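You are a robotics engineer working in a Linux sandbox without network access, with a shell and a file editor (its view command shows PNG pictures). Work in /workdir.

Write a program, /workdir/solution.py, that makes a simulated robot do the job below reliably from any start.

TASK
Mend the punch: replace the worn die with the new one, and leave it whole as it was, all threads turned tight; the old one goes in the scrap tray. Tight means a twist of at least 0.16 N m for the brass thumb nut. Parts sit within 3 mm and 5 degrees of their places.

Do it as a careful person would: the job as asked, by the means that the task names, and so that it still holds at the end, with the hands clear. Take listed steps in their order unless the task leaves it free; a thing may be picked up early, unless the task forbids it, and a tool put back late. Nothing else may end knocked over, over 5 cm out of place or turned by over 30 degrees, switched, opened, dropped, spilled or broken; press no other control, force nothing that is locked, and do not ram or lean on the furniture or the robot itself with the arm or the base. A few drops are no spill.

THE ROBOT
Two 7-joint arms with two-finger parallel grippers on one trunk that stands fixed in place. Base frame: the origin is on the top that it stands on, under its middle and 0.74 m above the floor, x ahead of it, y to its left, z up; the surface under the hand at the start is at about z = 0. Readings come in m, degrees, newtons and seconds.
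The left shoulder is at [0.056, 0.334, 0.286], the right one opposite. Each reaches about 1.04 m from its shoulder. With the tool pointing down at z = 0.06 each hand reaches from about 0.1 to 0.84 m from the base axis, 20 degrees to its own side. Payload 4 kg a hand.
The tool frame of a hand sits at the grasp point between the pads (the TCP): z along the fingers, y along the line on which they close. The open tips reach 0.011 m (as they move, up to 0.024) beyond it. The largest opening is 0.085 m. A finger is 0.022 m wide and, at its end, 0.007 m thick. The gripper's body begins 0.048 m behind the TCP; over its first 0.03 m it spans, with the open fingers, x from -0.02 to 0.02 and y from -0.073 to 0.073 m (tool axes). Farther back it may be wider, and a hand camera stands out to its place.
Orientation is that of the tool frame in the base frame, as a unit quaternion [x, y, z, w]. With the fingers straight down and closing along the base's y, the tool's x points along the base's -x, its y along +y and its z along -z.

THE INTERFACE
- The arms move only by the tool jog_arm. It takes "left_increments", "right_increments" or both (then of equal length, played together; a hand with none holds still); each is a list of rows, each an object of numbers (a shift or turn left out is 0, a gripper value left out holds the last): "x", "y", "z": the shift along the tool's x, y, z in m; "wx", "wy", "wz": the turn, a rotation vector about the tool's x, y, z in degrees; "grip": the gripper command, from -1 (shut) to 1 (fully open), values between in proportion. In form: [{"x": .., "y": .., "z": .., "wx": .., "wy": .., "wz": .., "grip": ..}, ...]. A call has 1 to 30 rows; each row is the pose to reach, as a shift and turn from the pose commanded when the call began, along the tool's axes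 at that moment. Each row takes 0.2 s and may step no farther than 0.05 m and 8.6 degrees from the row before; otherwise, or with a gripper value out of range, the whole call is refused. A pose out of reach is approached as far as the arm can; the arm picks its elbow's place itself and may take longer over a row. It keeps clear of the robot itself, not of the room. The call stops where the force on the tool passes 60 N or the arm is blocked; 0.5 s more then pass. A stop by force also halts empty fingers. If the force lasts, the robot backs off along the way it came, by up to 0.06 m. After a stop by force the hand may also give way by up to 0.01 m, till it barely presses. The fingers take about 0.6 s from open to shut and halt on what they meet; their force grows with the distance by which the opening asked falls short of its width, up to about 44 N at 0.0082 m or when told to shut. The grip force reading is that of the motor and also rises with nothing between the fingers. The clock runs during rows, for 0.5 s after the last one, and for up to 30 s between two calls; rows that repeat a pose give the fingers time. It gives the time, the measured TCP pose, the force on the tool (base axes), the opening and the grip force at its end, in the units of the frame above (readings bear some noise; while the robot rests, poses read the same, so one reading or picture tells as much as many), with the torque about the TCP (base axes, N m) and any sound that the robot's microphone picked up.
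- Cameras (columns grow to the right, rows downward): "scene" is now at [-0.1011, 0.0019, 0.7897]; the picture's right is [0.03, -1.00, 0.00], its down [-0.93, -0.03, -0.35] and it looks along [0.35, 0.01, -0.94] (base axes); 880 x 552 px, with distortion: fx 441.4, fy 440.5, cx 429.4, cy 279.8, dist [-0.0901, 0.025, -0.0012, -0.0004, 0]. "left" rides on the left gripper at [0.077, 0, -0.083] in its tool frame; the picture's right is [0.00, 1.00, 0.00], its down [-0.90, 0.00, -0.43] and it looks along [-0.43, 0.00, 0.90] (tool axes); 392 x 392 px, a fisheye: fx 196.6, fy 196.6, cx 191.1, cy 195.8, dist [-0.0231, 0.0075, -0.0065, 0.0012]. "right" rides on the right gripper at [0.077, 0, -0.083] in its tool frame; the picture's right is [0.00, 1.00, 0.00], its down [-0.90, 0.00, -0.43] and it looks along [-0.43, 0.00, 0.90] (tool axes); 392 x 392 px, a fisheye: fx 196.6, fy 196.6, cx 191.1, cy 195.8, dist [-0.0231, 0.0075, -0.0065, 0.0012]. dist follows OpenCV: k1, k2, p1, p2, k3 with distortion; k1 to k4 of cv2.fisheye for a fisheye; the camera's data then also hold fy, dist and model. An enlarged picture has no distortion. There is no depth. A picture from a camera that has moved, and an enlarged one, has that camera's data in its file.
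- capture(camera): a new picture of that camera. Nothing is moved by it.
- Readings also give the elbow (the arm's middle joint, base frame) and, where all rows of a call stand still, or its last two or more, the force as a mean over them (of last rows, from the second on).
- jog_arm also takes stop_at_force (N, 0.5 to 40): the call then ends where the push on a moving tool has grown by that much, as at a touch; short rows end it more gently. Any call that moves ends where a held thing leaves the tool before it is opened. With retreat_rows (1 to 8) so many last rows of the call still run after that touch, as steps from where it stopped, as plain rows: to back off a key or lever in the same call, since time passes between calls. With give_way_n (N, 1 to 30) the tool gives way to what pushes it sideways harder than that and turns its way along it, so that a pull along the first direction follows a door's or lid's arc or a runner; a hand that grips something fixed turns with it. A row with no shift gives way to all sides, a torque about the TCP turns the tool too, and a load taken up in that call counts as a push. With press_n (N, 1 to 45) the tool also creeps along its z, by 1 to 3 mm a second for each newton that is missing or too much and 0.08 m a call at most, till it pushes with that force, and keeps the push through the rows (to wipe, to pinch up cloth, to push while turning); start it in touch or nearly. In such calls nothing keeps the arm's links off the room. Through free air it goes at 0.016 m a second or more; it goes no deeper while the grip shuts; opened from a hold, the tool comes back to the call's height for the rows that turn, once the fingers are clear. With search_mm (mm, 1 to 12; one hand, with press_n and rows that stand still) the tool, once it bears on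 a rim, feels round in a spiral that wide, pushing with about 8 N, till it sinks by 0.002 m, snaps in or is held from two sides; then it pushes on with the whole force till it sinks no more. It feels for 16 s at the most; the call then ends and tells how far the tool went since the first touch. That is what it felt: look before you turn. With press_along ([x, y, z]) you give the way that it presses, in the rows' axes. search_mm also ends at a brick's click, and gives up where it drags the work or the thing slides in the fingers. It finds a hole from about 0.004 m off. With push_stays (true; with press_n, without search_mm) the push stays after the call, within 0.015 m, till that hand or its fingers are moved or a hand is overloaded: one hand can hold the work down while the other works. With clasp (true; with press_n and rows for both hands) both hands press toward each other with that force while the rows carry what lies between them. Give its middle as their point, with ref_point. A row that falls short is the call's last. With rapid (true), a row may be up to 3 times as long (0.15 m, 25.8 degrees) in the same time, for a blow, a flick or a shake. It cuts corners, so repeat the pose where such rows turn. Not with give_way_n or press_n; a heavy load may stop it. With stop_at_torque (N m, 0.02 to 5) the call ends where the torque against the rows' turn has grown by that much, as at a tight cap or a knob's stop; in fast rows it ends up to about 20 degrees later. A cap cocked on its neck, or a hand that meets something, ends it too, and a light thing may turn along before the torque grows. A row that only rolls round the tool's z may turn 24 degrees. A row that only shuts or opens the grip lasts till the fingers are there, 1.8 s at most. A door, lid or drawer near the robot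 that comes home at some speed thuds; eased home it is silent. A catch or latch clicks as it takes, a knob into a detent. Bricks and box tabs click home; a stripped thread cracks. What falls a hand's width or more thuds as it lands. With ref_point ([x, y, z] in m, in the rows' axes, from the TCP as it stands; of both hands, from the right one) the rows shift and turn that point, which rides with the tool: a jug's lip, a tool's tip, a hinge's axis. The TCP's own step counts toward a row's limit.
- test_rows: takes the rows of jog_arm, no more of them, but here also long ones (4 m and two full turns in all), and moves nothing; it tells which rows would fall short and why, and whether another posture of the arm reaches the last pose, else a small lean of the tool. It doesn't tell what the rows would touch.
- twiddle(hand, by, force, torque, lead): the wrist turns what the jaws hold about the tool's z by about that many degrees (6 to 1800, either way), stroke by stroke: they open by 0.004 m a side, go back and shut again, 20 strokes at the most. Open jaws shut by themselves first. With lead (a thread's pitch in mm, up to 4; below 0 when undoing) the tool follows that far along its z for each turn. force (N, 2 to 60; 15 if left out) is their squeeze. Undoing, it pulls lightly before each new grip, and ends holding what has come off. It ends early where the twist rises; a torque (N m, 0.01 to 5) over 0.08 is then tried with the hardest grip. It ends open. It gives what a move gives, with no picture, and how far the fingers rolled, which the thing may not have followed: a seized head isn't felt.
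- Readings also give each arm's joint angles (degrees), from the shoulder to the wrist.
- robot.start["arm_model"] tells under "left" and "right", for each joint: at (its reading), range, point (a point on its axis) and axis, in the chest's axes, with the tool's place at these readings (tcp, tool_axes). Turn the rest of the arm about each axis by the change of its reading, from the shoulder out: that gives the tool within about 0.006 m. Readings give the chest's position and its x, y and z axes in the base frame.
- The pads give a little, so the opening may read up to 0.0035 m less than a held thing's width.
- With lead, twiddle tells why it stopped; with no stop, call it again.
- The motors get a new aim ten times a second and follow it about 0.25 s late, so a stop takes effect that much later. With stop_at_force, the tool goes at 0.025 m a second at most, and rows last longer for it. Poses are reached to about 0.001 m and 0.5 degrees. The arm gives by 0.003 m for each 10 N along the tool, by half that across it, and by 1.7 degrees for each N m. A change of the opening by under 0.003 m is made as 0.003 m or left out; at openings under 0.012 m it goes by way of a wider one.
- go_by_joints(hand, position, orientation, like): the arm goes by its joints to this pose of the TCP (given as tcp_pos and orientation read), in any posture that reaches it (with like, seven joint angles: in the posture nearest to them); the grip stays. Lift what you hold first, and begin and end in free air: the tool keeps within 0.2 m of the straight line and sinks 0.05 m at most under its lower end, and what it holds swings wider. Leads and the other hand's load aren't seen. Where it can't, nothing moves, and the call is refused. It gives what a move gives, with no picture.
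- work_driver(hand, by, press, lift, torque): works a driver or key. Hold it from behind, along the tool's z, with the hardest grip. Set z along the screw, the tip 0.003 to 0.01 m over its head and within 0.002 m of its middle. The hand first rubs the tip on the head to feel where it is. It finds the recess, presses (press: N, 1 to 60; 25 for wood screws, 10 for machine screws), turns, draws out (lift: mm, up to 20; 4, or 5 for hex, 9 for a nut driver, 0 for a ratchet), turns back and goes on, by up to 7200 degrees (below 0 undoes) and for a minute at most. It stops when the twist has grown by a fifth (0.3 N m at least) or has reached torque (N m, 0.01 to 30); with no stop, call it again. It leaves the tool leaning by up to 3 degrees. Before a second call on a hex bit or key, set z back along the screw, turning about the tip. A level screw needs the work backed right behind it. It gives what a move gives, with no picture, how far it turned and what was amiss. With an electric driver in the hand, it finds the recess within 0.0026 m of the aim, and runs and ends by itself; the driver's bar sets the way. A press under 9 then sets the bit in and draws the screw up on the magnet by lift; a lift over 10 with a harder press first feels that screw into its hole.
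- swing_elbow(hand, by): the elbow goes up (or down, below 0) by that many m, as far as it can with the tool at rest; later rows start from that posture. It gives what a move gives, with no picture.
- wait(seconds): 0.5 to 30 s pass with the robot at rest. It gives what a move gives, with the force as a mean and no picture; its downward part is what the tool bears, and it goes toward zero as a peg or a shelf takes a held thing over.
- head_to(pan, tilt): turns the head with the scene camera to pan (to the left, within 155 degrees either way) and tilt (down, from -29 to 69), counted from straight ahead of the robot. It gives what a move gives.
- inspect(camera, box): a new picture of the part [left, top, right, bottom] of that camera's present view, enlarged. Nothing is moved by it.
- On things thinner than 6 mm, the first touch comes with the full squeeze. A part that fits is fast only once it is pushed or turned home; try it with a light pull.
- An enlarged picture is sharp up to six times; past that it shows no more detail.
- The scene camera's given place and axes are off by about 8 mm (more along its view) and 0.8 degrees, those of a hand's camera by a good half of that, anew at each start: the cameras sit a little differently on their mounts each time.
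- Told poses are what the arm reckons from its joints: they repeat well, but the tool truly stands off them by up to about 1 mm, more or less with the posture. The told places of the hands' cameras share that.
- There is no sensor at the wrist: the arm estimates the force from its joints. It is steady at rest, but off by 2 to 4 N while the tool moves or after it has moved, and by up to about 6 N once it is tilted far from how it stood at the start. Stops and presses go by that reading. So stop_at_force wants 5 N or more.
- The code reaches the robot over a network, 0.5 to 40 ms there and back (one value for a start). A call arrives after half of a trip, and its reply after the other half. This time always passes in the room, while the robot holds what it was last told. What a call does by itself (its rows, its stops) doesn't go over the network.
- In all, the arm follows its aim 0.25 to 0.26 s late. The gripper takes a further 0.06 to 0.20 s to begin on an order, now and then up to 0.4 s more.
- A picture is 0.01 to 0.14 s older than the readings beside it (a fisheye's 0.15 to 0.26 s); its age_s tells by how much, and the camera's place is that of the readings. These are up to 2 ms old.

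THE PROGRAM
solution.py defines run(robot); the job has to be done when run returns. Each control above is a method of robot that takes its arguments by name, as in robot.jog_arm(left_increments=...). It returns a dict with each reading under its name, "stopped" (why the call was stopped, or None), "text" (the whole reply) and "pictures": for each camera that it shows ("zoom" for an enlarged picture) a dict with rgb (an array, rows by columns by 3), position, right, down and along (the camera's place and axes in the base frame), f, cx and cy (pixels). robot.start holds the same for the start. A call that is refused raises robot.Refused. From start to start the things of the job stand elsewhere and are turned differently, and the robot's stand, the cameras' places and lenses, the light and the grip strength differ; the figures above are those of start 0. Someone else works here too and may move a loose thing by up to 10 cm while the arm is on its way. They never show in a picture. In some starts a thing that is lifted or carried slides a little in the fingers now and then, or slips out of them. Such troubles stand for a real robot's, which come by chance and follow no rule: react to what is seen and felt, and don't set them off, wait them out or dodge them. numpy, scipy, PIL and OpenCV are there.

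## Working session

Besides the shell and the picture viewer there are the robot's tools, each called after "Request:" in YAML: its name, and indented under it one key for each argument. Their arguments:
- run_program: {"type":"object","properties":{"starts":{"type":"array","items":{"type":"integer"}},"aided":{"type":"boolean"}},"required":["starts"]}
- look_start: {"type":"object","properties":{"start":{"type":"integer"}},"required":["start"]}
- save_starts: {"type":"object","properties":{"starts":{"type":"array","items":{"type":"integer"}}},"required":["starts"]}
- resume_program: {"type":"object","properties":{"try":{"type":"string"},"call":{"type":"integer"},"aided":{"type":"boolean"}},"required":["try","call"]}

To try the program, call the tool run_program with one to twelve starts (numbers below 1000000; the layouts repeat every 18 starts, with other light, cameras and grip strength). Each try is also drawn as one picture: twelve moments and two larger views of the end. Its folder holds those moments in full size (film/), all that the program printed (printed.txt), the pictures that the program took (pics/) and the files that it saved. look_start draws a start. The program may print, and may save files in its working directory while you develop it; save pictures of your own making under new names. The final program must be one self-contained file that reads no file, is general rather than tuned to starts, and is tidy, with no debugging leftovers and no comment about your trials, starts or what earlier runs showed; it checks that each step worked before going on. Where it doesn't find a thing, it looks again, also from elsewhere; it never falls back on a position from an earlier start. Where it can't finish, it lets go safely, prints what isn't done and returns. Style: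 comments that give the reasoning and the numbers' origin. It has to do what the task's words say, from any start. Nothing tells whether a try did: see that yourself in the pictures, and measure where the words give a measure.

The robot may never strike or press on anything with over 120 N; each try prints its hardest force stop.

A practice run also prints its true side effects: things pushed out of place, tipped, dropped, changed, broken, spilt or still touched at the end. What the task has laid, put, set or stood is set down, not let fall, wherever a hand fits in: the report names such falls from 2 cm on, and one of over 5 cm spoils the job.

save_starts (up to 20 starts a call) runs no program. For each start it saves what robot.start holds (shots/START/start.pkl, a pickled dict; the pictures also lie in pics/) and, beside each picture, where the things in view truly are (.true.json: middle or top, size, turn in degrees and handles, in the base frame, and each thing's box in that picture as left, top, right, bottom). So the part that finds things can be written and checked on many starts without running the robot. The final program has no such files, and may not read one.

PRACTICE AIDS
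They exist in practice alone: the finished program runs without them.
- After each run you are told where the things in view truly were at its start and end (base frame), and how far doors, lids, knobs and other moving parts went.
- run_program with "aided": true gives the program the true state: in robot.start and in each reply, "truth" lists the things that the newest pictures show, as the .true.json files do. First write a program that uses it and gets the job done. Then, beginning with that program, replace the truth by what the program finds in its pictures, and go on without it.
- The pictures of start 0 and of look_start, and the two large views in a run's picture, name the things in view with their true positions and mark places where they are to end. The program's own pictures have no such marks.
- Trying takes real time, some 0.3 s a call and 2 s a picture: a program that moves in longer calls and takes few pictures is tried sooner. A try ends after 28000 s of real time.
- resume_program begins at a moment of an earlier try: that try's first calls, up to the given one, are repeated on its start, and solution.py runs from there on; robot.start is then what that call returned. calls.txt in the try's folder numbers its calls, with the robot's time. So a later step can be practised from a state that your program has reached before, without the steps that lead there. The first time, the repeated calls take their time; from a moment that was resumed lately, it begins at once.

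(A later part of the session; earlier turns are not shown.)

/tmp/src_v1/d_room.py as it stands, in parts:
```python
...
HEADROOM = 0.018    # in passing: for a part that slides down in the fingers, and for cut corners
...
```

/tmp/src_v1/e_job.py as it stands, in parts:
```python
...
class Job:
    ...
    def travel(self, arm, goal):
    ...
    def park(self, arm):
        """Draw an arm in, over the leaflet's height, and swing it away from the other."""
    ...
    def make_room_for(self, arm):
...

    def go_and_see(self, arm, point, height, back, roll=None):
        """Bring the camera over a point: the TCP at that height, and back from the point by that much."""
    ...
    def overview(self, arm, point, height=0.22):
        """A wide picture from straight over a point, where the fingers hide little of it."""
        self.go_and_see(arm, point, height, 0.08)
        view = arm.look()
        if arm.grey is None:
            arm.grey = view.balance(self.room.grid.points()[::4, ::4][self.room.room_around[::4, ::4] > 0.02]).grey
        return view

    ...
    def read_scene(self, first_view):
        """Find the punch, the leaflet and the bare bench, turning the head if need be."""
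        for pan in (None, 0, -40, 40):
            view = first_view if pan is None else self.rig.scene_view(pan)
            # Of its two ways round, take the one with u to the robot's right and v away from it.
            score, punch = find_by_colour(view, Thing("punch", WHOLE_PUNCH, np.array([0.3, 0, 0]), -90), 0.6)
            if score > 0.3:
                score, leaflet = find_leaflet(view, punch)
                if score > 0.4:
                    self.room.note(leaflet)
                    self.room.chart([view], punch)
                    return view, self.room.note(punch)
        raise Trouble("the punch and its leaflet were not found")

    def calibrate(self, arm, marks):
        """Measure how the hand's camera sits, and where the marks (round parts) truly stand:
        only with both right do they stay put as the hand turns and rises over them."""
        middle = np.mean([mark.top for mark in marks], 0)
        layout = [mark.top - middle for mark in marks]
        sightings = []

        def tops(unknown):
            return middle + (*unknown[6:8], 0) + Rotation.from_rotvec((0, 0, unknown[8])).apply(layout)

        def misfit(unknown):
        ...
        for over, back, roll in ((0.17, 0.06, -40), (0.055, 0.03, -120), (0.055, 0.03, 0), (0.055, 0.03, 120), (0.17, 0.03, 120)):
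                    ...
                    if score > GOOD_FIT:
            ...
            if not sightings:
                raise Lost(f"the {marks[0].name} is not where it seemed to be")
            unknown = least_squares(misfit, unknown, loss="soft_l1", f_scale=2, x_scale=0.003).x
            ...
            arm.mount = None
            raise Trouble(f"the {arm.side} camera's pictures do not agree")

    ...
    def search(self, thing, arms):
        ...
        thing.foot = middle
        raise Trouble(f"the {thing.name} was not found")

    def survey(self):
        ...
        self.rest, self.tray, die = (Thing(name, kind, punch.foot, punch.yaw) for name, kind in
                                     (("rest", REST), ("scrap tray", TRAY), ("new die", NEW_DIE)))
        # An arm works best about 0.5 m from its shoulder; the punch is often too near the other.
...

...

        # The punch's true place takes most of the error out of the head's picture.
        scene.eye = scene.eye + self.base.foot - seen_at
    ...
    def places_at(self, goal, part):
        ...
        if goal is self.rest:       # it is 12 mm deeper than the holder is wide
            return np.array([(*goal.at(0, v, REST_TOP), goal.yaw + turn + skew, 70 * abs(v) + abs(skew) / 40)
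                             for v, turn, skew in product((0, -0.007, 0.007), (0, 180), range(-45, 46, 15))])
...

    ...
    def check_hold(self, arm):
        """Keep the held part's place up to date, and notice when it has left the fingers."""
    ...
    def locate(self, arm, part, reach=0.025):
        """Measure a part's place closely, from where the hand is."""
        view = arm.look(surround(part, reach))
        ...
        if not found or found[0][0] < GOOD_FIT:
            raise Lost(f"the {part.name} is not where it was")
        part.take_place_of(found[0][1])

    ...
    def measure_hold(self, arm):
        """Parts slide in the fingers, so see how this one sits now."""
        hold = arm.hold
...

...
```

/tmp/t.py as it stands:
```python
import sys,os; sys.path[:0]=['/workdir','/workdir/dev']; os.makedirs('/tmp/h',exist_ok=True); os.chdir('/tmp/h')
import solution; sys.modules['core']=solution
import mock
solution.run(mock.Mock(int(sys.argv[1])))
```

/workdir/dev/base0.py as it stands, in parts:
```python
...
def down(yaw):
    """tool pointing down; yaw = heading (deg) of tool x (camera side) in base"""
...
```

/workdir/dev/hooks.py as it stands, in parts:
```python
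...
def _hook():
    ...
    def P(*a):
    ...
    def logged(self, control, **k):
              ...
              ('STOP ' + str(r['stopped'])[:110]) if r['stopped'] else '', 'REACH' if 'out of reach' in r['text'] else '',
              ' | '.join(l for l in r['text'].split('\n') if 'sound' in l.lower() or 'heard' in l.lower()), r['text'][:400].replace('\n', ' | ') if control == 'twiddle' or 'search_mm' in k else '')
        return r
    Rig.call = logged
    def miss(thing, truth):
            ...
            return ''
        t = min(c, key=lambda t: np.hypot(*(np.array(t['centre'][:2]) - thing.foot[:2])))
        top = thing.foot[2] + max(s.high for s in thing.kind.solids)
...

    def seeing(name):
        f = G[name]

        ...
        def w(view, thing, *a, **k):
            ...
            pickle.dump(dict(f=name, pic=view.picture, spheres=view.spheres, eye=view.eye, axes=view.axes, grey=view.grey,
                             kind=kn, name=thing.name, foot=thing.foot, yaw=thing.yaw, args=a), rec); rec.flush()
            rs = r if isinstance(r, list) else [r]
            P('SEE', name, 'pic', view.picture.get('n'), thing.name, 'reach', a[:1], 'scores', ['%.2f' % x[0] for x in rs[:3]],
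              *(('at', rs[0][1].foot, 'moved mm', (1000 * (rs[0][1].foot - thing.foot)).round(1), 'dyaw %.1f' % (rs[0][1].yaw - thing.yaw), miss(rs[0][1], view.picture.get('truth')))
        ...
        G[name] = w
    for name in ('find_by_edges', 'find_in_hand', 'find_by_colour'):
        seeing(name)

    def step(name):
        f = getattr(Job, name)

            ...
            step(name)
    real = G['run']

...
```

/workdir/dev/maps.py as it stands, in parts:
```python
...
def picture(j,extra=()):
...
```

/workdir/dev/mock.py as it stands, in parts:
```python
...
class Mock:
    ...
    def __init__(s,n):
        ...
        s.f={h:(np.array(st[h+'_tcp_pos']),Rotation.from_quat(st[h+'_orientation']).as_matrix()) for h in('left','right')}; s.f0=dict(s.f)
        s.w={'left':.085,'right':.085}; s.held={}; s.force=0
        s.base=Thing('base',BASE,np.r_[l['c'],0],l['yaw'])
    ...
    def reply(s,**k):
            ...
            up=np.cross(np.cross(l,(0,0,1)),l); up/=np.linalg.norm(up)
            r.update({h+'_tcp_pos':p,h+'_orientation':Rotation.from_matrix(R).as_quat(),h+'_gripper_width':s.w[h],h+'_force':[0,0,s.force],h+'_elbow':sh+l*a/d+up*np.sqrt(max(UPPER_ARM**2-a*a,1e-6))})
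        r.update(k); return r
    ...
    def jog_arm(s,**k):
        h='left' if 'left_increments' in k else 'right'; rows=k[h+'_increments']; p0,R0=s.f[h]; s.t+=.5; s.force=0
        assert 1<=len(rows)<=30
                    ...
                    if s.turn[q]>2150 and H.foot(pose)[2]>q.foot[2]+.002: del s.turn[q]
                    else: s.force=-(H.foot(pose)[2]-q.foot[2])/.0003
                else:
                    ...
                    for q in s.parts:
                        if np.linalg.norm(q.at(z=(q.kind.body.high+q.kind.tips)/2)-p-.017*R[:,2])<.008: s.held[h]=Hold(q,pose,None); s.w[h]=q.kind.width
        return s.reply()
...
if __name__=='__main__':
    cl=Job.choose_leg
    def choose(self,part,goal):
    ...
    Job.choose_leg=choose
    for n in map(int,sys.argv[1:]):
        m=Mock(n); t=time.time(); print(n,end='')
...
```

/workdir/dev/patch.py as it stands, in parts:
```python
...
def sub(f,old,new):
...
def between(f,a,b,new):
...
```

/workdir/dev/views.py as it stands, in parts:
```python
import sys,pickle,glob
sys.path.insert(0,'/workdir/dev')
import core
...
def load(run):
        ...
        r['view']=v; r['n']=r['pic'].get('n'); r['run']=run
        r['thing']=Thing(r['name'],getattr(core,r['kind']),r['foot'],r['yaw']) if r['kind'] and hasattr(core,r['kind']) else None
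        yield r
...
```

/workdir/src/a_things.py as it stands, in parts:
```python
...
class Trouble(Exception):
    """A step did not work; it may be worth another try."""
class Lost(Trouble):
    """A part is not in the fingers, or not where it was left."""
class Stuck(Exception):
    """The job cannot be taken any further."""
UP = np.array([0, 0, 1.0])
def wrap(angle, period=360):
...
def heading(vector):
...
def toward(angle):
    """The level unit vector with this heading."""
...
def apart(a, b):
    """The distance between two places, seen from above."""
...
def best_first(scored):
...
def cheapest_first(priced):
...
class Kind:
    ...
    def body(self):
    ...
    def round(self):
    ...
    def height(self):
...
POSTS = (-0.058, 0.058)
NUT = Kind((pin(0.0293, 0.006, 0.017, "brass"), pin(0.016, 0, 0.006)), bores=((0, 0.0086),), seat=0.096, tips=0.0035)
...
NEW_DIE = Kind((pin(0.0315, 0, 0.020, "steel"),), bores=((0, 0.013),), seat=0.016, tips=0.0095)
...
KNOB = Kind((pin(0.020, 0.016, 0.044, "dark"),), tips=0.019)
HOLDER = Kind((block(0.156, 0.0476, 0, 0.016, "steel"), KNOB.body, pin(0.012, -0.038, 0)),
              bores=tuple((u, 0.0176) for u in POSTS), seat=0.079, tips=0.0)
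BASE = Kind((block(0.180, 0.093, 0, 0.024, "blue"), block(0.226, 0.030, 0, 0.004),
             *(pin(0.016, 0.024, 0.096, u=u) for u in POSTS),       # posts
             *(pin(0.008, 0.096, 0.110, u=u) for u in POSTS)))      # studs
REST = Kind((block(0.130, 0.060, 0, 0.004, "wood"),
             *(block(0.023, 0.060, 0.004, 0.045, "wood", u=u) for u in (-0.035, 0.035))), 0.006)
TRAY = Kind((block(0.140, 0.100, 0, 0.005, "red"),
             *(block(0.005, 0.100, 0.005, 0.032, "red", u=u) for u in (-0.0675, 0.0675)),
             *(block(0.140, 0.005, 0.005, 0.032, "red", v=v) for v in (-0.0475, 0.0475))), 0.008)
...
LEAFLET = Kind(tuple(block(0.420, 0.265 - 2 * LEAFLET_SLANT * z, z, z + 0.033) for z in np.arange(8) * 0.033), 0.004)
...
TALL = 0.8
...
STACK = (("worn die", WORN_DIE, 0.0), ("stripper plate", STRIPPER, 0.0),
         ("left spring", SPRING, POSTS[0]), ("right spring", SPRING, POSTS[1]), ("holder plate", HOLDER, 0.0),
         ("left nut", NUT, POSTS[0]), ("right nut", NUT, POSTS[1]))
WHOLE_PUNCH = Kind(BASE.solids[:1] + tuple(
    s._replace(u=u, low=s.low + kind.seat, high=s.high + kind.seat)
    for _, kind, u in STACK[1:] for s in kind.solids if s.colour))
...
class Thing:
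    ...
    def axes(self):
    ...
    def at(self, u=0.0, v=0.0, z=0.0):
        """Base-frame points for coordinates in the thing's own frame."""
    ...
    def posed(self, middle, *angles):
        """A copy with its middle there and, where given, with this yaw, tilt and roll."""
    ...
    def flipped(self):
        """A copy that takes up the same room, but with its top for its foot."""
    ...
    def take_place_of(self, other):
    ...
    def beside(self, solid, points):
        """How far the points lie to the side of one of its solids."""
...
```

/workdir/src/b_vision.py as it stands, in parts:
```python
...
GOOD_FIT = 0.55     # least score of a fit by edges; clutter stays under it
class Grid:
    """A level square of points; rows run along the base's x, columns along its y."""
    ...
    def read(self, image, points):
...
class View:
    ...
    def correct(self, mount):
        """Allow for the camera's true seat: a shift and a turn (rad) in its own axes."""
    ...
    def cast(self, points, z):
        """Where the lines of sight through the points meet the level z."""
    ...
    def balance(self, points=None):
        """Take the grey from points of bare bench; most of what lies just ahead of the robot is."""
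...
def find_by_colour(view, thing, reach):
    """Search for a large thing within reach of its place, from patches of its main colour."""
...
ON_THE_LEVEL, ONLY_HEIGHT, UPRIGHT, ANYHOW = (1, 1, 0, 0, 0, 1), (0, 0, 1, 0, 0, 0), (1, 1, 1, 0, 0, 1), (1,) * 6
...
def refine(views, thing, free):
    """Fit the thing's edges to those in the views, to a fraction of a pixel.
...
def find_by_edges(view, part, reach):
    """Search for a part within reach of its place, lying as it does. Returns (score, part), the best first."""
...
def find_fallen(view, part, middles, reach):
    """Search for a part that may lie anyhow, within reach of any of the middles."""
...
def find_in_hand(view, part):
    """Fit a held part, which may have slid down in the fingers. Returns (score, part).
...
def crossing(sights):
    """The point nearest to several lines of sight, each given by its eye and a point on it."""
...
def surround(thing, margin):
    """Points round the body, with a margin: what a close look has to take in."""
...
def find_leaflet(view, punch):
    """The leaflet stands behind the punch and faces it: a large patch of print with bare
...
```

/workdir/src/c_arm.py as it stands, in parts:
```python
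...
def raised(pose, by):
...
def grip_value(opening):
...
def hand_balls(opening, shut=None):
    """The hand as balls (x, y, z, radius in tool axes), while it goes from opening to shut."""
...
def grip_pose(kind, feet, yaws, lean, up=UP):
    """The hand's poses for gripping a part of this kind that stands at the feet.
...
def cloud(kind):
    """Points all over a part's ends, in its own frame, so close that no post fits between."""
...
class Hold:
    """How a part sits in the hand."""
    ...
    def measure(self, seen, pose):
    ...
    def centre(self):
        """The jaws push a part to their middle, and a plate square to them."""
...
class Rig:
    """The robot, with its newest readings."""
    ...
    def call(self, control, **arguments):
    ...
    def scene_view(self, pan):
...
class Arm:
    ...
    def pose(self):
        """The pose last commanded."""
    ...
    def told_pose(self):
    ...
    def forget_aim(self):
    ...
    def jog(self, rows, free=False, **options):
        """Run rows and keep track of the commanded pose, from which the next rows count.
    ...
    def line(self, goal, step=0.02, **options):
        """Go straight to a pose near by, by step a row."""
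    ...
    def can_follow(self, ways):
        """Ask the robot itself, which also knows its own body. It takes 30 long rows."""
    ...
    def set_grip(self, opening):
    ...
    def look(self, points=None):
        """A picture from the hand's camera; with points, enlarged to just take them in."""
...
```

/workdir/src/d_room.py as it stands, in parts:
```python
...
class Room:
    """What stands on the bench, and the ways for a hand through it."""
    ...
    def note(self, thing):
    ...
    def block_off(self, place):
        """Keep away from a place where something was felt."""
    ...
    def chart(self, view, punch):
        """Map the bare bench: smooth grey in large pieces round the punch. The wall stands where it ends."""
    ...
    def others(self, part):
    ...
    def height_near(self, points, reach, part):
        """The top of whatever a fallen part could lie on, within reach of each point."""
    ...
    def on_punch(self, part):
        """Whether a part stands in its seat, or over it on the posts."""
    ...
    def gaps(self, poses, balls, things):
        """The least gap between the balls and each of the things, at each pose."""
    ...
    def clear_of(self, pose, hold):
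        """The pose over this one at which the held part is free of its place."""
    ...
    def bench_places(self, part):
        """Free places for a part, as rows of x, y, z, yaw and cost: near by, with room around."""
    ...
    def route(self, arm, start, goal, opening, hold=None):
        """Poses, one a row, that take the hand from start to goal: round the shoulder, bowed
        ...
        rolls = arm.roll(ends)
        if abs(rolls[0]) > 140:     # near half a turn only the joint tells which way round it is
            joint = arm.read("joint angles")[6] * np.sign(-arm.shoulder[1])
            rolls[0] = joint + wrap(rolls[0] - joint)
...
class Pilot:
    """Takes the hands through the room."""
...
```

```bash
cd /workdir; rm src/e_job.py; python3 - <<'EOF'
import sys; sys.path.insert(0,'/workdir/dev')
from patch import *
sub('d_room','''        if abs(rolls[0]) > 140:     # near half a turn only the joint tells which way round it is
''','''        if abs(rolls[0]) > 140 and np.allclose(start, arm.pose):
            # Near half a turn only the joint tells which way round it is; the left one is mirrored.
''')
EOF
cat > src/e_scout.py <<'EOF'


# ------------------------------------------------------------------------- finding things

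class Scout:
    """Takes the cameras to where they see a thing, and keeps the room's record of it."""

    def __init__(self, pilot):
        self.pilot, self.rig, self.room = pilot, pilot.rig, pilot.room

    def read_scene(self, first_view):
        """Find the punch, the leaflet and the bare bench, turning the head if need be."""
        for pan in (None, 0, -40, 40):
            view = first_view if pan is None else self.rig.scene_view(pan)
            # Of its two ways round, take the one with u to the robot's right and v away from it.
            score, punch = find_by_colour(view, Thing("punch", WHOLE_PUNCH, np.array([0.3, 0, 0]), -90), 0.6)
            if score > 0.3:
                score, leaflet = find_leaflet(view, punch)
                if score > 0.4:
                    self.room.note(leaflet)
                    self.room.chart(view, self.room.note(punch))
                    return view, punch
        raise Trouble("the punch and its leaflet were not found")

    def survey(self):
        """Find everything. Returns the arm for the job, the stack's parts and the new die."""
        rig, room = self.rig, self.room
        _, punch = self.read_scene(rig.view(rig.robot.start["pictures"]["scene"]).balance())
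        for arm in rig.arms:
            self.pilot.park(arm)
        scene, punch = self.read_scene(rig.scene_view(heading(punch.foot + (0.25, 0, 0))))
        room.rest, room.tray, die = (Thing(name, kind, punch.foot, punch.yaw) for name, kind in
                                     (("rest", REST), ("scrap tray", TRAY), ("new die", NEW_DIE)))
        # An arm works best about 0.5 m from its shoulder; the punch is often too near the other.
        work = list(punch.at(POSTS)) + ([room.rest.foot] if self.spot(scene, room.rest, 0.35) else [])
        main = min(rig.arms, key=lambda arm: np.abs(apart(np.array(work), arm.shoulder) - 0.52).max())

        self.overview(main, punch.foot, 0.28)
        nuts = [Thing("nut", NUT, punch.at(u, 0, NUT.seat)) for u in POSTS]
        self.calibrate(main, nuts)
        room.base = room.note(Thing("punch", BASE, (nuts[0].foot + nuts[1].foot) * (0.5, 0.5, 0),
                                    heading(nuts[1].foot - nuts[0].foot)))
        stack = [room.note(Thing(name, kind, room.base.at(u, 0, kind.seat), room.base.yaw)) for name, kind, u in STACK]
        room.seats = {part: replace(part) for part in stack}
        room.seats[die] = room.seats[stack[0]]

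        # The punch's true place takes most of the error out of the head's picture.
        scene.eye = scene.eye + room.base.foot - punch.foot
        room.note(find_leaflet(scene, room.base)[1])
        unseen = []
        for thing in (room.rest, room.tray, die):
            thing.foot = room.base.foot
            if self.spot(scene, thing, 0.35 if thing is room.rest else 0.5):
                room.note(thing)
            else:
                unseen.append(thing)
        # A second look, from near by: the rest is often half hidden from the head,
        # and nothing is taken apart before the new die is known to be there.
        for thing in dict.fromkeys([die, room.rest] + unseen):
            room.chart(scene, room.base)
            self.search(thing, main)
            room.note(thing)
        room.chart(scene, room.base)
        return main, stack, die

    def calibrate(self, arm, marks):
        """Measure how the hand's camera sits, and where the marks (round parts) truly stand:
        only with both right do they stay put as the hand turns and rises over them."""
        middle = np.mean([mark.top for mark in marks], 0)
        layout = [mark.top - middle for mark in marks]
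        sightings = []

        def tops(unknown):
            return middle + (*unknown[6:8], 0) + Rotation.from_rotvec((0, 0, unknown[8])).apply(layout)

        def misfit(unknown):
            misses = []
            for view, index, ray in sightings:
                view.correct(unknown[:6])
                misses.append((view.cast(view.eye + view.axes @ ray, middle[2]) - tops(unknown)[index])[:2])
            # A sighting is good to 0.3 mm; a camera sits about 3 mm and 0.006 rad off on each axis.
            return np.r_[np.ravel(misses) / 0.0003, unknown / np.repeat((0.003, 0.006, 0.1), 3)]

        unknown = np.zeros(9)
        for over, back, roll in ((0.17, 0.06, -40), (0.055, 0.03, -120), (0.055, 0.03, 0), (0.055, 0.03, 120), (0.17, 0.03, 120)):
            self.pilot.go_and_see(arm, tops(unknown).mean(0), middle[2] + over, back, roll)
            reach = 0.012 if sightings else 0.045
            view = arm.look(np.vstack([surround(mark, reach + 0.008) for mark in marks]))
            view.correct(unknown[:6])
            for index, mark in enumerate(marks):
                for score, seen in find_by_edges(view, mark, reach)[:1]:
                    if score > GOOD_FIT:
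                        sightings.append((view, index, view.axes.T @ (seen.top - view.eye)))
            if not sightings:
                raise Lost(f"the {marks[0].name} is not where it seemed to be")
            unknown = least_squares(misfit, unknown, loss="soft_l1", f_scale=2, x_scale=0.003).x
            for mark, top in zip(marks, tops(unknown)):
                mark.foot = mark.foot + top - mark.top
        if len(sightings) < 4 * len(marks) or np.percentile(np.abs(misfit(unknown)[:-9]), 80) > 4:
            raise Lost(f"the {arm.side} camera's pictures of the {marks[0].name} do not agree")
        arm.mount = unknown[:6]

    def overview(self, arm, point, height=0.22):
        """A wide picture from straight over a point, where the fingers hide little of it."""
        self.pilot.go_and_see(arm, point, height, 0.08)
        view = arm.look()
        if arm.grey is None:
            arm.grey = view.balance(self.room.grid.points()[::4, ::4][self.room.room_around[::4, ::4] > 0.02]).grey
        return view

    def spot(self, view, thing, reach):
        """Look in one view for a thing that stands on the bench, and note where it is."""
        if thing.kind.bores:
            found = [seen for score, seen in find_by_edges(view, thing, reach)
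                     if score > GOOD_FIT and not self.is_another(view, thing, seen)]
        else:
            found = [seen for score, seen in [find_by_colour(view, thing, reach)] if score > 0.25]
        if found:
            thing.take_place_of(found[0])
        return bool(found)

    def is_another(self, view, part, seen):
        """Whether what looks like the part is only its twin, or its picture on the leaflet."""
        for other in self.room.others(part):
            if other.kind is LEAFLET or other.kind.height >= TALL:
                if other.beside(other.kind.body, seen.middle) < 0:
                    return True
            elif other.kind.bores and other.kind.round == part.kind.round:
                if apart(view.cast(seen.middle, other.middle[2]), other.middle) < 0.008 and other.kind.body.colour == part.kind.body.colour:
                    return True
        return self.room.grid.read(self.room.to_edge, seen.middle) < -0.03

    def search(self, thing, first_arm):
        """Look for a thing from over its last place, and then all over the bench."""
        room, last = self.room, thing.middle * (1, 1, 0)
        points = Grid(last, 0.7, 0.17).points().reshape(-1, 3)
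        points = points[(room.grid.read(room.to_edge, points) > -0.02) & (apart(points, room.base.foot) < 0.65)]
        stations = [(apart(point, last) + 0.3 * (arm is not first_arm), arm, point) for arm in self.rig.arms for point in points]
        for _, arm, point in cheapest_first(stations):
            if first_arm.hold and arm is not first_arm:
                continue
            try:
                view = self.overview(arm, point)
            except Lost:
                raise
            except Trouble:
                continue
            if thing.kind.bores:
                seen = self.pick_out(arm, view, thing, point)
            else:
                seen = replace(thing, foot=point)
                seen = seen if self.spot(view, seen, 0.25) else None
            if seen:
                return thing.take_place_of(seen)
        raise Stuck(f"the {thing.name} was not found")

    def pick_out(self, arm, view, part, point):
        """Find a part near a point in a wide view, however it lies; None if it is not there."""
        # A part looks different from each side, so the view is searched in tiles.
        reach = 2 * part.kind.extent
        tiles = Grid(point, max(0.15 - reach, 0), 2 * reach).points().reshape(-1, 3)
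        tops = self.room.height_near(tiles, reach, part)
        middles = np.array([tile + z * UP for tile, top in zip(tiles, tops) for z in np.arange(0.012, top + 0.022, 0.02)])
        tried = []
        for score, guess in find_fallen(view, part, middles, reach):
            fresh = all(apart(view.cast(guess.middle, 0), place) > part.kind.extent / 2 for place in tried)
            if score > GOOD_FIT - 0.1 and fresh and len(tried) < 3 and not self.is_another(view, part, guess):
                tried.append(view.cast(guess.middle, 0))
                seen = self.examine(arm, part, guess)
                if seen:
                    return seen
        return None

    def examine(self, arm, part, guess):
        """Look closely at what may be the part, from three sides, and work out how it lies."""
        views, fits, sights = [], [], []
        for roll in (None, -70, 70):
            try:
                if roll is not None:
                    self.pilot.go_and_see(arm, guess.middle, max(guess.middle[2] + 0.09, 0.16), 0.0, roll)
            except Trouble:
                continue
            view = arm.look(surround(guess, 0.035))
            middles = np.array([view.cast(guess.middle, z) for z in guess.middle[2] + np.array([-0.014, 0, 0.014]) if z > 0])
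            found = [(score, seen) for score, seen in find_fallen(view, part, middles, 0.025)
                     if not self.is_another(view, part, seen)][:4]
            if found and found[0][0] > GOOD_FIT - 0.1:
                views.append(view)
                fits += [seen for _, seen in found]
                sights.append((view.eye, found[0][1].middle))
            elif not views:
                return None
        # One of the views may have been misled, so each two of them give a place to fit from.
        fits = [refine(views, seen.posed(crossing(pair)), ANYHOW) for seen in fits for pair in combinations(sights, 2)]
        if not fits or best_first(fits)[0][0] < GOOD_FIT - 0.1:
            return None
        seen = best_first(fits)[0][1]
        if seen.tipped > 90 and part.kind.reversible:
            seen = seen.flipped()
        if seen.tipped < (8 if part.kind.round else 3):     # as near upright as can be told
            seen = seen.posed(seen.middle, seen.yaw, 0, 0)
            seen.foot[2] *= seen.foot[2] > 0.003
        return seen

    def locate(self, arm, part, reach=0.025):
        """Measure a part's place closely, from where the hand is."""
        view = arm.look(surround(part, reach))
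        found = [seen for score, seen in find_by_edges(view, part, reach) if score > GOOD_FIT]
        if not found:
            raise Lost(f"the {part.name} is not where it was")
        part.take_place_of(found[0])

    def measure_hold(self, arm):
        """Parts slide in the fingers, so see how this one sits now."""
        view = arm.look(surround(arm.hold.part, 0.016))
        arm.check_hold()
        score, seen = find_in_hand(view, arm.hold.part)
        if score > GOOD_FIT - 0.2:      # the fingers hide some of it, and shade the rest
            arm.hold.measure(seen, arm.told_pose)
EOF
cat > src/f_plan.py <<'EOF'


# ------------------------------------------------------------------------- choosing how to carry a part

LEANS = (0, 10, -10, 17, -17, 24, -24, 30, -30)
CLEARANCE = 0.016       # the jaws open this much wider than a part
LOOK_HEIGHT = 0.05      # over a grip: the whole part shows between the open fingers
ROLL_STEP = 15          # a row, in turning a nut; a faster roll throws the elbow about

# How a hand holds a part: its lean and yaw (side) against the part, what it holds it by,
# and whether the part's top counts as its foot.
Grip = namedtuple("Grip", "arm lean side handle flipped", defaults=(False,))
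# One carry: the hand's poses at both ends, the place as a row of x, y, z, yaw and cost,
# and what that place is on (None: the bench).
Leg = namedtuple("Leg", "grip pick put place onto")


def jaws_round(handle):
    return hand_balls(handle.width + CLEARANCE, handle.width)


class Planner:
    def __init__(self, pilot, main):
        self.pilot, self.room, self.arms, self.main = pilot, pilot.room, pilot.rig.arms, main
        self.sweeps = [(seat.foot, self.free_sweep(nut)) for nut, seat in self.room.seats.items() if nut.kind is NUT]

    def free_sweep(self, nut):
        """The yaws through which the hand can best undo a nut: up to half a turn."""
        yaws = np.arange(0, 720, ROLL_STEP)
        costs = self.room.cost(self.main, grip_pose(NUT, nut.foot, yaws, 0), jaws_round(NUT), nut, 0.06)
        spans = product(range(360 // ROLL_STEP), range(5, 180 // ROLL_STEP + 2))
        for _, sweep in cheapest_first((costs[first:first + count].mean() - count / 2, yaws[first:first + count]) for first, count in spans):
            return sweep
        raise Stuck(f"there is no room to turn the {nut.name}")

    def sweep_at(self, part, foot):
        """The sweep for a nut whose foot is on a stud; else None."""
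        on_stud = [sweep for stud, sweep in self.sweeps if part.kind is NUT and np.linalg.norm(foot - stud) < 0.011 and apart(foot, stud) < 0.004]
        return on_stud[0] if on_stud else None

    def best_pick(self, grip, part):
        """The cost of the best way to take the part with this grip, the grip, and the hand's pose."""
        lying = part.flipped() if grip.flipped else part
        up, sweep = lying.axes[:, 2], self.sweep_at(part, part.foot)
        if sweep is not None:
            yaws = sweep[:1]
        elif part.kind.round:
            yaws = heading(up) + np.arange(0, 360, 15)
            yaws = yaws[np.abs(toward(yaws + 90) @ up) < 0.2]       # the jaws have to meet its side squarely
        else:
            yaws = np.array([part.yaw + grip.side])
        poses = grip_pose(grip.handle, lying.foot, yaws, grip.lean, up)
        costs = self.room.cost(grip.arm, poses, jaws_round(grip.handle), part, 0.11) + (poses[:, 4] / 14) ** 2
        return costs.min() + 12 * (grip.arm is not self.main), grip, poses[costs.argmin()]

    def puts(self, grip, lean, part, places):
        """For each place, the cost and the pose of the best way to put the part there at this lean."""
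        sweep = self.sweep_at(part, places[0, :3])
        yaws = places[:, 3:4] + (np.arange(0, 360, 15) if part.kind.round else grip.side)
        poses = grip_pose(grip.handle, places[:, None, :3], yaws if sweep is None else sweep[None, -1:], lean)
        costs = self.room.cost(grip.arm, poses, jaws_round(grip.handle), part, 0.11)
        return costs.min(1) + places[:, 4] + (lean / 14) ** 2, poses[np.arange(len(places)), costs.argmin(1)]

    def places_on(self, onto, part):
        room = self.room
        if onto is None:
            return room.bench_places(part)
        if onto is room.base:
            return np.array([(*room.seats[part].foot, room.seats[part].yaw, 0)])
        if onto is room.rest:       # it is 12 mm deeper than the holder is wide, and also bears it askew
            return np.array([(*onto.at(0, v, REST.height), onto.yaw + turn + skew, 70 * abs(v) + abs(skew) / 25)
                             for v, turn, skew in product((0, -0.007, 0.007), (0, 180), range(-45, 46, 15))])
        return np.array([(*onto.at(u, v, TRAY.body.high), onto.yaw, 60 * np.hypot(u, v))
                         for u in np.linspace(-0.03, 0.03, 5) for v in (-0.012, 0, 0.012)])

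    def best_legs(self, part, pairs, onto, onward=lambda places: 0):
        """The best legs from pairs of a pick and the hand's lean at the far end."""
        places, known, legs = self.places_on(onto, part), {}, []
        if len(places):
            places[:, 4] += onward(places)
            places = places[np.isfinite(places[:, 4])]
        for (cost, grip, pick), lean in pairs if len(places) else ():
            there = grip._replace(lean=lean, flipped=False)
            if there not in known:
                known[there] = self.puts(grip, lean, part, places)
            costs, poses = known[there]
            # With the best place, take a few that are not its neighbours.
            legs += [(cost + costs[i] + abs(lean - grip.lean) / 10, Leg(grip, pick, poses[i], places[i], onto))
                     for i in np.argsort(costs)[[0, *range(2, min(len(costs), 30), 9)]]]
        return [leg for _, leg in cheapest_first(legs)[:12]]

    def legs(self, part, goal):
        """Ways to carry the part to its goal, the best first; then, for where no one grip
        does at both ends, ways to a place on the bench from which another grip does."""
        room = self.room
        hold = next((arm.hold for arm in self.arms if arm.hold), None)
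        if hold.unsure if hold else part.tipped:
            yield from self.righting_legs(part, hold)
            return
        # A camera is set up on a round part, and only the main arm knows the punch well enough.
        # It works there upright; the holder alone may need a lean, to reach as far as its rest.
        arms = [arm for arm in self.arms if arm.mount is not None or part.kind.round]
        grips = [Grip(*way, part.kind) for way in product(arms, LEANS, (0,) if part.kind.round else (0, 180))]
        at_punch = [grip for grip in grips if grip.arm is self.main and (grip.lean == 0 or part.kind is HOLDER)]
        picks = [(0, hold.grip, None)] if hold else cheapest_first(
            self.best_pick(grip, part) for grip in (at_punch if room.on_punch(part) else grips))
        if goal is None:
            yield from self.best_legs(part, [(pick, pick[1].lean) for pick in picks[:3]], None)
            return
        ends = at_punch if goal is room.base else grips
        tipping = 24 if goal is room.tray else 0        # scrap may be set down on its edge, and settles
        yield from self.best_legs(part, [(pick, end.lean) for pick, end in product(picks, ends)
                                         if end._replace(lean=pick[1].lean) == pick[1] and abs(end.lean - pick[1].lean) <= tipping], goal)
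        last = cheapest_first((self.puts(end, end.lean, part, self.places_on(goal, part))[0].min(), end) for end in ends)[:3]
        if last:
            yield from self.best_legs(part, [(pick, pick[1].lean) for pick in picks[:5]], room.rest if part.kind is HOLDER else None,
                                      lambda places: np.min([cost + self.puts(end, end.lean, part, places)[0] for cost, end in last], 0))

    def righting_legs(self, part, hold):
        """Ways to stand a fallen part up: the hand leans one way as it takes it, and the other
        way as it puts it down. A small part settles from the last 20 degrees by itself."""
        if hold:
            picks = [(0, hold.grip, None)]
        else:
            # On its side, the holder can only be turned back by its knob.
            handle, sides = (KNOB, (90, 270)) if part.kind is HOLDER and abs(part.roll) > 25 else (part.kind, (0, 180))
            flips = (False, True) if part.kind.reversible else (part.tipped > 125,)
            ways = product([arm for arm in self.arms if arm.mount is not None], range(-80, 81, 10),
                           (0,) if part.kind.round else sides, (handle,), flips)
            picks = cheapest_first(self.best_pick(Grip(*way), part) for way in ways)
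        pairs = []
        for pick in picks:
            grip = pick[1]
            # A nut that is upside down takes two such turns; the first lays it on its side.
            turns = (80, -80) if grip.flipped and not part.kind.reversible else (0, 10, -10, 20, -20) if part.kind.round else (0,)
            pairs += [(pick, grip.lean + turn) for turn in turns if -45 <= grip.lean + turn <= 60]
        return self.best_legs(part, pairs, self.room.rest if part.kind is HOLDER else None)

    def choose_leg(self, part, goal):
        """The first way that the robot finds in reach from end to end."""
        room = self.room
        for leg in self.legs(part, goal):
            arm, width = leg.grip.arm, leg.grip.handle.width
            ways, start, hold = [], arm.pose, arm.hold
            if not hold:
                hold = Hold(part, leg.pick, leg.grip)
                ways = [room.route(arm, start, raised(leg.pick, LOOK_HEIGHT), width + CLEARANCE), [leg.pick]]
                start = room.clear_of(leg.pick, hold)
            ways += [room.route(arm, start, room.clear_of(leg.put, hold), width, hold), [leg.put]]
            if all(way is not None for way in ways):
                self.pilot.make_room_for(arm)
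                if arm.can_follow(ways):
                    return leg
        raise Trouble(f"there is no way to carry the {part.name}")
EOF
cat > src/g_job.py <<'EOF'


# ------------------------------------------------------------------------- the job

TOUCH = 8           # N; the force reading is off by up to 4 N on the move
PITCH = 0.00125     # M8 studs
THREAD = 2160       # a nut sits about six turns deep
TIGHT = 0.35        # N m; twice the 0.16 asked, since the arm only estimates the twist


class Job:
    def __init__(self, robot):
        self.rig = Rig(robot)
        self.room = Room(self.rig)
        self.pilot = Pilot(self.rig, self.room)
        self.scout = Scout(self.pilot)
        self.planner = None
        self.undone = {}    # for each nut that is on its thread, how far it has been turned off
        self.steps = None   # what is still to do, as pairs of a part and where it goes

    def work(self):
        for attempt in range(3):
            try:
                main, stack, new_die = self.scout.survey()
                break
            except Trouble as trouble:
                print(f"{trouble}; looking again")
        else:
            raise Stuck("the things of the job were not found")
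        room = self.room
        self.planner = Planner(self.pilot, main)
        self.undone = {part: 0 for part in stack if part.kind is NUT}
        self.steps = [(part, room.rest if part.kind is HOLDER else None) for part in stack[:0:-1]]
        self.steps += [(stack[0], room.tray)] + [(part, room.base) for part in [new_die] + stack[1:]]
        while self.steps:
            self.move(*self.steps[0])
            self.steps.pop(0)

    def leave(self):
        """Put down whatever is still held, and take the hands away."""
        for arm in self.rig.arms:
            try:
                if arm.hold:
                    self.put_aside(arm)
                self.pilot.park(arm)
            except (Trouble, self.rig.robot.Refused):
                print(f"The {arm.side} hand could not be drawn back.")

    def put_aside(self, arm):
        part = arm.hold.part
        try:
            self.move(part, self.room.rest if part.kind is HOLDER else None)
        except Stuck:
            if arm.hold:        # then right here, on whatever is under it
                self.lower(arm, raised(arm.pose, -part.foot[2]))
                self.let_go(arm)

    # --- carrying

    def move(self, part, goal):
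        """Carry a part into the punch, onto the rest, into the tray or (no goal) onto the bench."""
        arm, lost = self.planner.main, False
        for _ in range(12):
            try:
                if lost:
                    self.find_again(arm, part)
                    lost = False
                leg = self.planner.choose_leg(part, goal)
                arm = leg.grip.arm
                if not arm.hold:
                    self.take(part, leg)
                righted = arm.hold.unsure
                if leg.onto is self.room.base:
                    self.fit(part, leg)
                else:
                    self.set_down(part, leg)
                if righted:
                    self.scout.search(part, arm)
                else:
                    self.scout.locate(arm, part)
                if leg.onto is goal and self.has_arrived(part, leg):
                    return
            except Trouble as trouble:
                print(f"{trouble}; trying again")
                lost = lost or isinstance(trouble, Lost)
        raise Stuck(f"the {part.name} could not be moved")

    def has_arrived(self, part, leg):
        """Whether the part, as it was last seen, stands where it was put."""
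        if leg.onto is self.room.base and apart(part.foot, leg.place) > 0.0022:
            # The camera looks from 25 degrees aside, so this also shows a part that is 5 mm too high.
            raise Lost(f"the {part.name} is not in its seat")
        return not part.tipped and (leg.onto is None or apart(part.foot, leg.place) < 0.015)

    def find_again(self, arm, part):
        arm.set_grip(part.kind.width + CLEARANCE)
        arm.line(raised(arm.pose, 0.03))
        self.rig.call("wait", seconds=2)        # till it has stopped rolling
        self.scout.search(part, arm)

    def take(self, part, leg):
        arm, handle, pick = leg.grip.arm, leg.grip.handle, leg.pick.copy()
        planned = replace(part)
        if arm.mount is None:
            self.scout.overview(arm, part.foot)
            self.scout.calibrate(arm, [part])
        arm.set_grip(handle.width + CLEARANCE)
        self.pilot.travel(arm, raised(pick, LOOK_HEIGHT))
        self.scout.locate(arm, part)
        pick[:3] += part.middle - planned.middle
        pick[3] += part.yaw - planned.yaw
        if self.room.gaps(pick, jaws_round(handle), self.room.others(part)).min() < -0.003:
            raise Trouble(f"the {part.name} needs another grip")
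        if not (arm.line(raised(pick, 0.028)) and arm.line(pick, 0.005, stop_at_force=TOUCH + 2)):
            arm.line(raised(arm.pose, LOOK_HEIGHT))
            raise Lost(f"the fingers met something at the {part.name}")
        hold = Hold(part, arm.told_pose, leg.grip)
        arm.set_grip(0)
        if abs(arm.opening - handle.width) > 0.005:
            raise Lost(f"the fingers did not close on the {part.name}")
        hold.centre()
        arm.hold = hold
        sweep = self.planner.sweep_at(part, planned.foot)
        if sweep is not None:
            self.unscrew(arm, part, sweep)
        if 0 < planned.tipped < 15:     # cocked on a post, it only comes off straight
            arm.line(np.r_[raised(arm.pose, 0.005)[:4], leg.grip.lean], 0.002, free=False, stop_at_force=25)
        lifted = arm.line(self.room.clear_of(arm.pose, hold), 0.008)
        arm.check_hold()
        if not lifted:
            raise Trouble(f"the {part.name} does not come away")

    def lower(self, arm, goal):
        """Let the held part down till it bears; returns how far over the goal the hand stopped."""
        # The arm gives by 0.3 mm for each N, so aim below the goal to feel the touch.
        untouched = arm.line(raised(goal, -0.012), 0.004, free=False, stop_at_force=TOUCH)
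        arm.check_hold()
        return -np.inf if untouched else arm.told_pose[2] - goal[2]

    def let_go(self, arm):
        width, arm.hold = arm.hold.grip.handle.width, None
        arm.set_grip(width + CLEARANCE)
        arm.line(raised(arm.pose, LOOK_HEIGHT))

    def set_down(self, part, leg):
        """Stand the held part on the bench, on the rest or in the tray."""
        arm, tray = leg.grip.arm, self.room.tray
        if leg.onto is tray:        # it is loose, so see that it is still there
            self.pilot.travel(arm, raised(leg.put, 0.09))
            before = replace(tray)
            if not self.scout.spot(arm.look(), tray, 0.15):
                self.scout.search(tray, arm)
            if apart(tray.foot, before.foot) > 0.008 or abs(wrap(tray.yaw - before.yaw, 180)) > 10:
                raise Trouble("the tray is not where it was")
        over = self.room.clear_of(leg.put, arm.hold)
        self.pilot.travel(arm, over)
        # A part that has slid, or is tipped, touches a little early; any other thing is higher.
        early = 0.025 if arm.hold.unsure else 0.014
        proud = self.lower(arm, leg.put)
        if proud > early:       # it may only have been the force reading
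            proud = self.lower(arm, leg.put)
        if abs(proud) > early:
            self.room.block_off(leg.place[:3])
            arm.line(over)
            raise Trouble(f"the {part.name} finds no footing")
        self.let_go(arm)
        part.foot = np.r_[part.foot[:2], leg.place[2]]

    def fit(self, part, leg):
        """Put the held part into the punch, and feel that it is home."""
        arm, seat = leg.grip.arm, self.room.seats[part]
        rise = THREAD / 360 * PITCH if part.kind is NUT else 0.0     # a nut stops at the thread's start
        self.pilot.travel(arm, self.room.clear_of(leg.put, arm.hold))
        for attempt in range(3):
            self.scout.measure_hold(arm)
            goal = leg.put.copy()
            if not part.kind.round:
                goal[3] = seat.yaw - arm.hold.yaw
            goal[:3] += seat.foot - arm.hold.foot(goal)
            over = self.room.clear_of(goal, arm.hold)
            arm.line(raised(over, -HEADROOM / 2))
            proud = self.lower(arm, raised(goal, rise))
            if proud > 0.003 and attempt > 0:       # on a rim once more: feel for the hole
                arm.jog([{"z": 0.0}] * 2, press_n=10, search_mm=4)
                arm.forget_aim()
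                arm.check_hold()
                proud = arm.told_pose[2] - goal[2] - rise
            if -0.01 < proud <= 0.003:
                break
            arm.line(np.r_[arm.pose[:2], over[2:]], 0.008)
        else:
            arm.hold.unsure = True
            raise Trouble(f"the {part.name} does not go home")
        if part.kind is NUT:
            self.screw_on(arm, part, self.planner.sweep_at(part, seat.foot))
        else:
            self.let_go(arm)
        part.take_place_of(seat)

    # --- threads

    def roll_rows(self, arm, sweep, yaw, z):
        """Rows that roll the hand to a yaw within the sweep, and bring it to that height."""
        turn = wrap(arm.pose[3] - sweep.mean()) - (yaw - sweep.mean())
        shares = np.linspace(0, 1, int(abs(turn) / (ROLL_STEP + 0.5)) + 2)[1:]
        return [{"wz": float(turn * t), "z": float((arm.pose[2] - z) * t)} for t in shares]

    def regrip(self, arm, nut, sweep, yaw):
        """Open, roll back and grip the nut again, at the height to which it has come."""
        foot = self.room.seats[nut].foot + min(self.undone[nut], THREAD) / 360 * PITCH * UP
        rows = self.roll_rows(arm, sweep, yaw, grip_pose(NUT, foot, yaw, 0)[2])
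        arm.jog([{"grip": grip_value(NUT.width + 0.009)}] + rows + [rows[-1] | {"grip": -1}])
        arm.check_hold()

    def stroke(self, arm, nut, sweep, yaw, push=0.0, **options):
        """Turn the gripped nut to a yaw, following its thread. Returns whether it got there."""
        before = wrap(arm.told_pose[3] - sweep.mean())
        rise = (yaw - sweep.mean() - before) / 360 * PITCH
        done = arm.jog(self.roll_rows(arm, sweep, yaw, arm.pose[2] + rise - push), **options)
        self.undone[nut] += wrap(arm.told_pose[3] - sweep.mean()) - before
        arm.check_hold()
        return done

    def unscrew(self, arm, nut, sweep):
        """Turn the gripped nut till a light pull brings it away."""
        self.undone.setdefault(nut, THREAD)
        for count in range(2 * THREAD // np.ptp(sweep)):
            if self.undone[nut] > THREAD - 45:
                # Where the thread still holds, the hand stays put and the arm pulls with 15 N.
                before = arm.told_pose[2]
                arm.jog([{"z": -0.003}] + [{"z": -0.006}] * 2)
                arm.check_hold()
                if arm.told_pose[2] - before > 0.004:
                    del self.undone[nut]
                    return
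                arm.jog([{"z": 0.003}, {"z": 0.006}])
            if count:
                self.regrip(arm, nut, sweep, sweep[0])
            self.stroke(arm, nut, sweep, sweep[-1])
        self.let_go(arm)
        raise Stuck(f"the {nut.name} does not come off")

    def screw_on(self, arm, nut, sweep):
        """Run the nut, which rests on its stud, down and turn it tight."""
        self.undone[nut], stops = THREAD, 0
        # The first stroke presses by 1.5 mm (5 N), so that the thread takes.
        running = self.stroke(arm, nut, sweep, sweep[0], 0.0015, stop_at_torque=0.4)
        while self.undone[nut] > (-360 if running else 360):
            stops = 0 if running else stops + 1
            if stops == 2:
                self.unscrew(arm, nut, sweep)
                raise Trouble(f"the {nut.name} binds on its thread")
            self.regrip(arm, nut, sweep, sweep[-1])
            running = self.stroke(arm, nut, sweep, sweep[0], stop_at_torque=0.4)
        # A fast stop lets the nut spring back, so the last turn is a slow one.
        self.undone[nut] = 0
        self.regrip(arm, nut, sweep, sweep.mean())
        for torque in (TIGHT, TIGHT, 0.75 * TIGHT):     # weak fingers may slip before the full twist
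            tight = "rose to the torque" in (self.rig.call("twiddle", hand=arm.side, by=90, lead=1000 * PITCH, torque=torque)["stopped"] or "")
            arm.forget_aim()
            if tight:
                break
        self.let_go(arm)
        if not tight:
            raise Lost(f"the {nut.name} does not get tight")


def run(robot):
    job = Job(robot)
    try:
        job.work()
    except (Stuck, robot.Refused) as problem:
        print(f"Stopped: {problem}.")
        print("Not done:", "anything" if job.steps is None else "; ".join(
            f"{part.name} to the {goal.name if goal else 'bench'}" for part, goal in job.steps))
    job.leave()
EOF
python3 - <<'EOF'
import sys; sys.path.insert(0,'/workdir/dev')
from patch import *
sub('dev/mock.py','REST_TOP','REST.height')
sub('dev/mock.py',"s.held[h]=Hold(q,pose,None)","s.held[h]=Hold(q,pose,Grip(0,0,0,0))")
sub('dev/mock.py',"else: s.force=-(H.foot(pose)[2]-q.foot[2])/.0003","else: s.lag=H.foot(pose)[2]-q.foot[2] if s.turn[q]>2000 else 0")
sub('dev/mock.py',"s.t+=.5; s.force=0","s.t+=.5; s.lag=0")
sub('dev/mock.py',"s.held={}; s.force=0","s.held={}; s.force=0; s.lag=0")
sub('dev/mock.py',"{h+'_tcp_pos':p,","{h+'_tcp_pos':p-s.lag*UP*(h in s.held),")
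sub('dev/mock.py',"np.linalg.norm(q.at(z=(q.kind.body.high+q.kind.tips)/2)-p-.017*R[:,2])<.008","np.linalg.norm(q.at(z=q.kind.tips+.008)-p-.017*R[:,2])<.008")
between('dev/mock.py',"    cl=Job.choose_leg","    for n in map","""    cl=Planner.choose_leg
    def choose(self,part,goal):
        leg=cl(self,part,goal); b=self.room.base; o=leg.place[:3]-b.foot; last=leg.onto is goal
        if goal is not b or not last: print('  %s %s%d(%.2f,%.2f)%s'%(part.name.split()[-1][:3] if 'plate' not in part.name else part.name[:3],leg.grip.arm.side[0],leg.grip.lean,o@toward(b.yaw),o@toward(b.yaw+90),'' if last else '*')+('' if abs(leg.put[4]-leg.grip.lean)<1 else '>%d'%leg.put[4]),end='')
        return leg
    Planner.choose_leg=choose
""")
between('dev/hooks.py',"    def step(name):","    real = G","""    def step(cls, name):
        f = getattr(cls, name)

        def w(self, *a, **k):
            P('>', name, *[x.name if isinstance(x, Thing) else x.side if isinstance(x, Arm) else '' for x in a]); S['depth'] += 1
            try:
                r = f(self, *a, **k)
                if isinstance(r, Leg):
                    P('LEG', r.grip.arm.side, r.grip.lean, 'flip' * r.grip.flipped, 'pick', r.pick, 'put', r.put, 'onto', r.onto and r.onto.name)
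                if name == 'calibrate':
                    P('MOUNT', a[0].mount, [miss(m, S['truth']) for m in a[1]])
                if name == 'examine':
                    P('EXAMINED', *((r.middle, 'ypr %.0f %.0f %.0f' % (r.yaw, r.tilt, r.roll), miss(r, S['truth'])) if r else ('no', miss(a[2], S['truth']))))
                if name == 'survey':
                    P('ROOM', [(t.name, t.foot.round(3).tolist(), round(float(t.yaw), 1)) for t in self.room.things])
                return r
            except Exception as e:
                P('! %s in %s: %s' % (type(e).__name__, name, e)); raise
            finally:
                S['depth'] -= 1
        setattr(cls, name, w)
    for name in ('survey calibrate search examine move choose_leg take fit set_down find_again unscrew screw_on').split():
        for cls in (Job, Scout, Planner, Pilot):
            if hasattr(cls, name):
                step(cls, name)
    if '_stage' in G:
        _stage(P, S)
""")
between('dev/hooks.py',"        t = min(c, key","    def seeing","""        cl = thing.foot + cloud(thing.kind) @ thing.axes.T; mid = (cl.min(0) + cl.max(0)) / 2
        t = min(c, key=lambda t: np.linalg.norm(t['centre'] - mid))
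        return 'miss mm %s top %.1f tilt %.0f/%s' % ((1000 * (mid[:2] - t['centre'][:2])).round(1), 1000 * (cl[:, 2].max() - t['foot_top_z'][1]), thing.tipped, t.get('tilt')) + \\
            ('' if thing.kind.round else ' yaw %.1f' % wrap(thing.yaw - t['yaw'], 90))

""")
sub('dev/hooks.py',"yaw=thing.yaw, args=a)","yaw=thing.yaw, tilt=thing.tilt, roll=thing.roll, args=a)")
sub('dev/hooks.py',"'reach', a[:1], ","")
sub('dev/hooks.py',"'find_by_colour'):","'find_by_colour', 'find_fallen'):")
sub('dev/hooks.py',"r['text'][:400].replace('\\n', ' | ')","' | '.join(l for l in r['text'].split('\\n') if not l.startswith(('left_', 'right_', 'time', 'chest', 'head')))")
sub('dev/views.py',"r['foot'],r['yaw'])","r['foot'],r['yaw'],r.get('tilt',0),r.get('roll',0))")
EOF
dev/build.sh hooks; export OMP_NUM_THREADS=1; python3 dev/mock.py 15 2>&1 | cut -c1-400 | tail -20;  python3 /tmp/t.py 8 | tail
```

```text
15  nut l0(-0.18,-0.02)  nut l0(-0.29,0.21)  hol l0(-0.27,0.08)  spr l0(-0.38,0.17)  spr l0(-0.14,0.07)  str l0(-0.14,-0.10)  die l0(-0.38,0.25)*  die r-10(0.28,-0.10)there is no way to carry the new die; trying again
there is no way to carry the new die; trying again
there is no way to carry the new die; trying again
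there is no way to carry the new die; trying again
there is no way to carry the new die; trying again
there is no way to carry the new die; trying again
there is no way to carry the new die; trying again
there is no way to carry the new die; trying again
there is no way to carry the new die; trying again
there is no way to carry the new die; trying again
there is no way to carry the new die; trying again
there is no way to carry the new die; trying again
Stopped: the new die could not be moved.
Not done: new die to the punch; stripper plate to the punch; left spring to the punch; right spring to the punch; holder plate to the punch; left nut to the punch; right nut to the punch
 | sim 464 calls 239 pics 40 cpu 76
215: there is no way to carry the new die; trying again
215: there is no way to carry the new die; trying again
215: there is no way to carry the new die; trying again
215: there is no way to carry the new die; trying again
215: there is no way to carry the new die; trying again
215: there is no way to carry the new die; trying again
215: there is no way to carry the new die; trying again
215: Stopped: the new die could not be moved.
215: Not done: new die to the punch; stripper plate to the punch; left spring to the punch; right spring to the punch; holder plate to the punch; left nut to the punch; right nut to the punch
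END sim 428 calls 216 cpu 28
```

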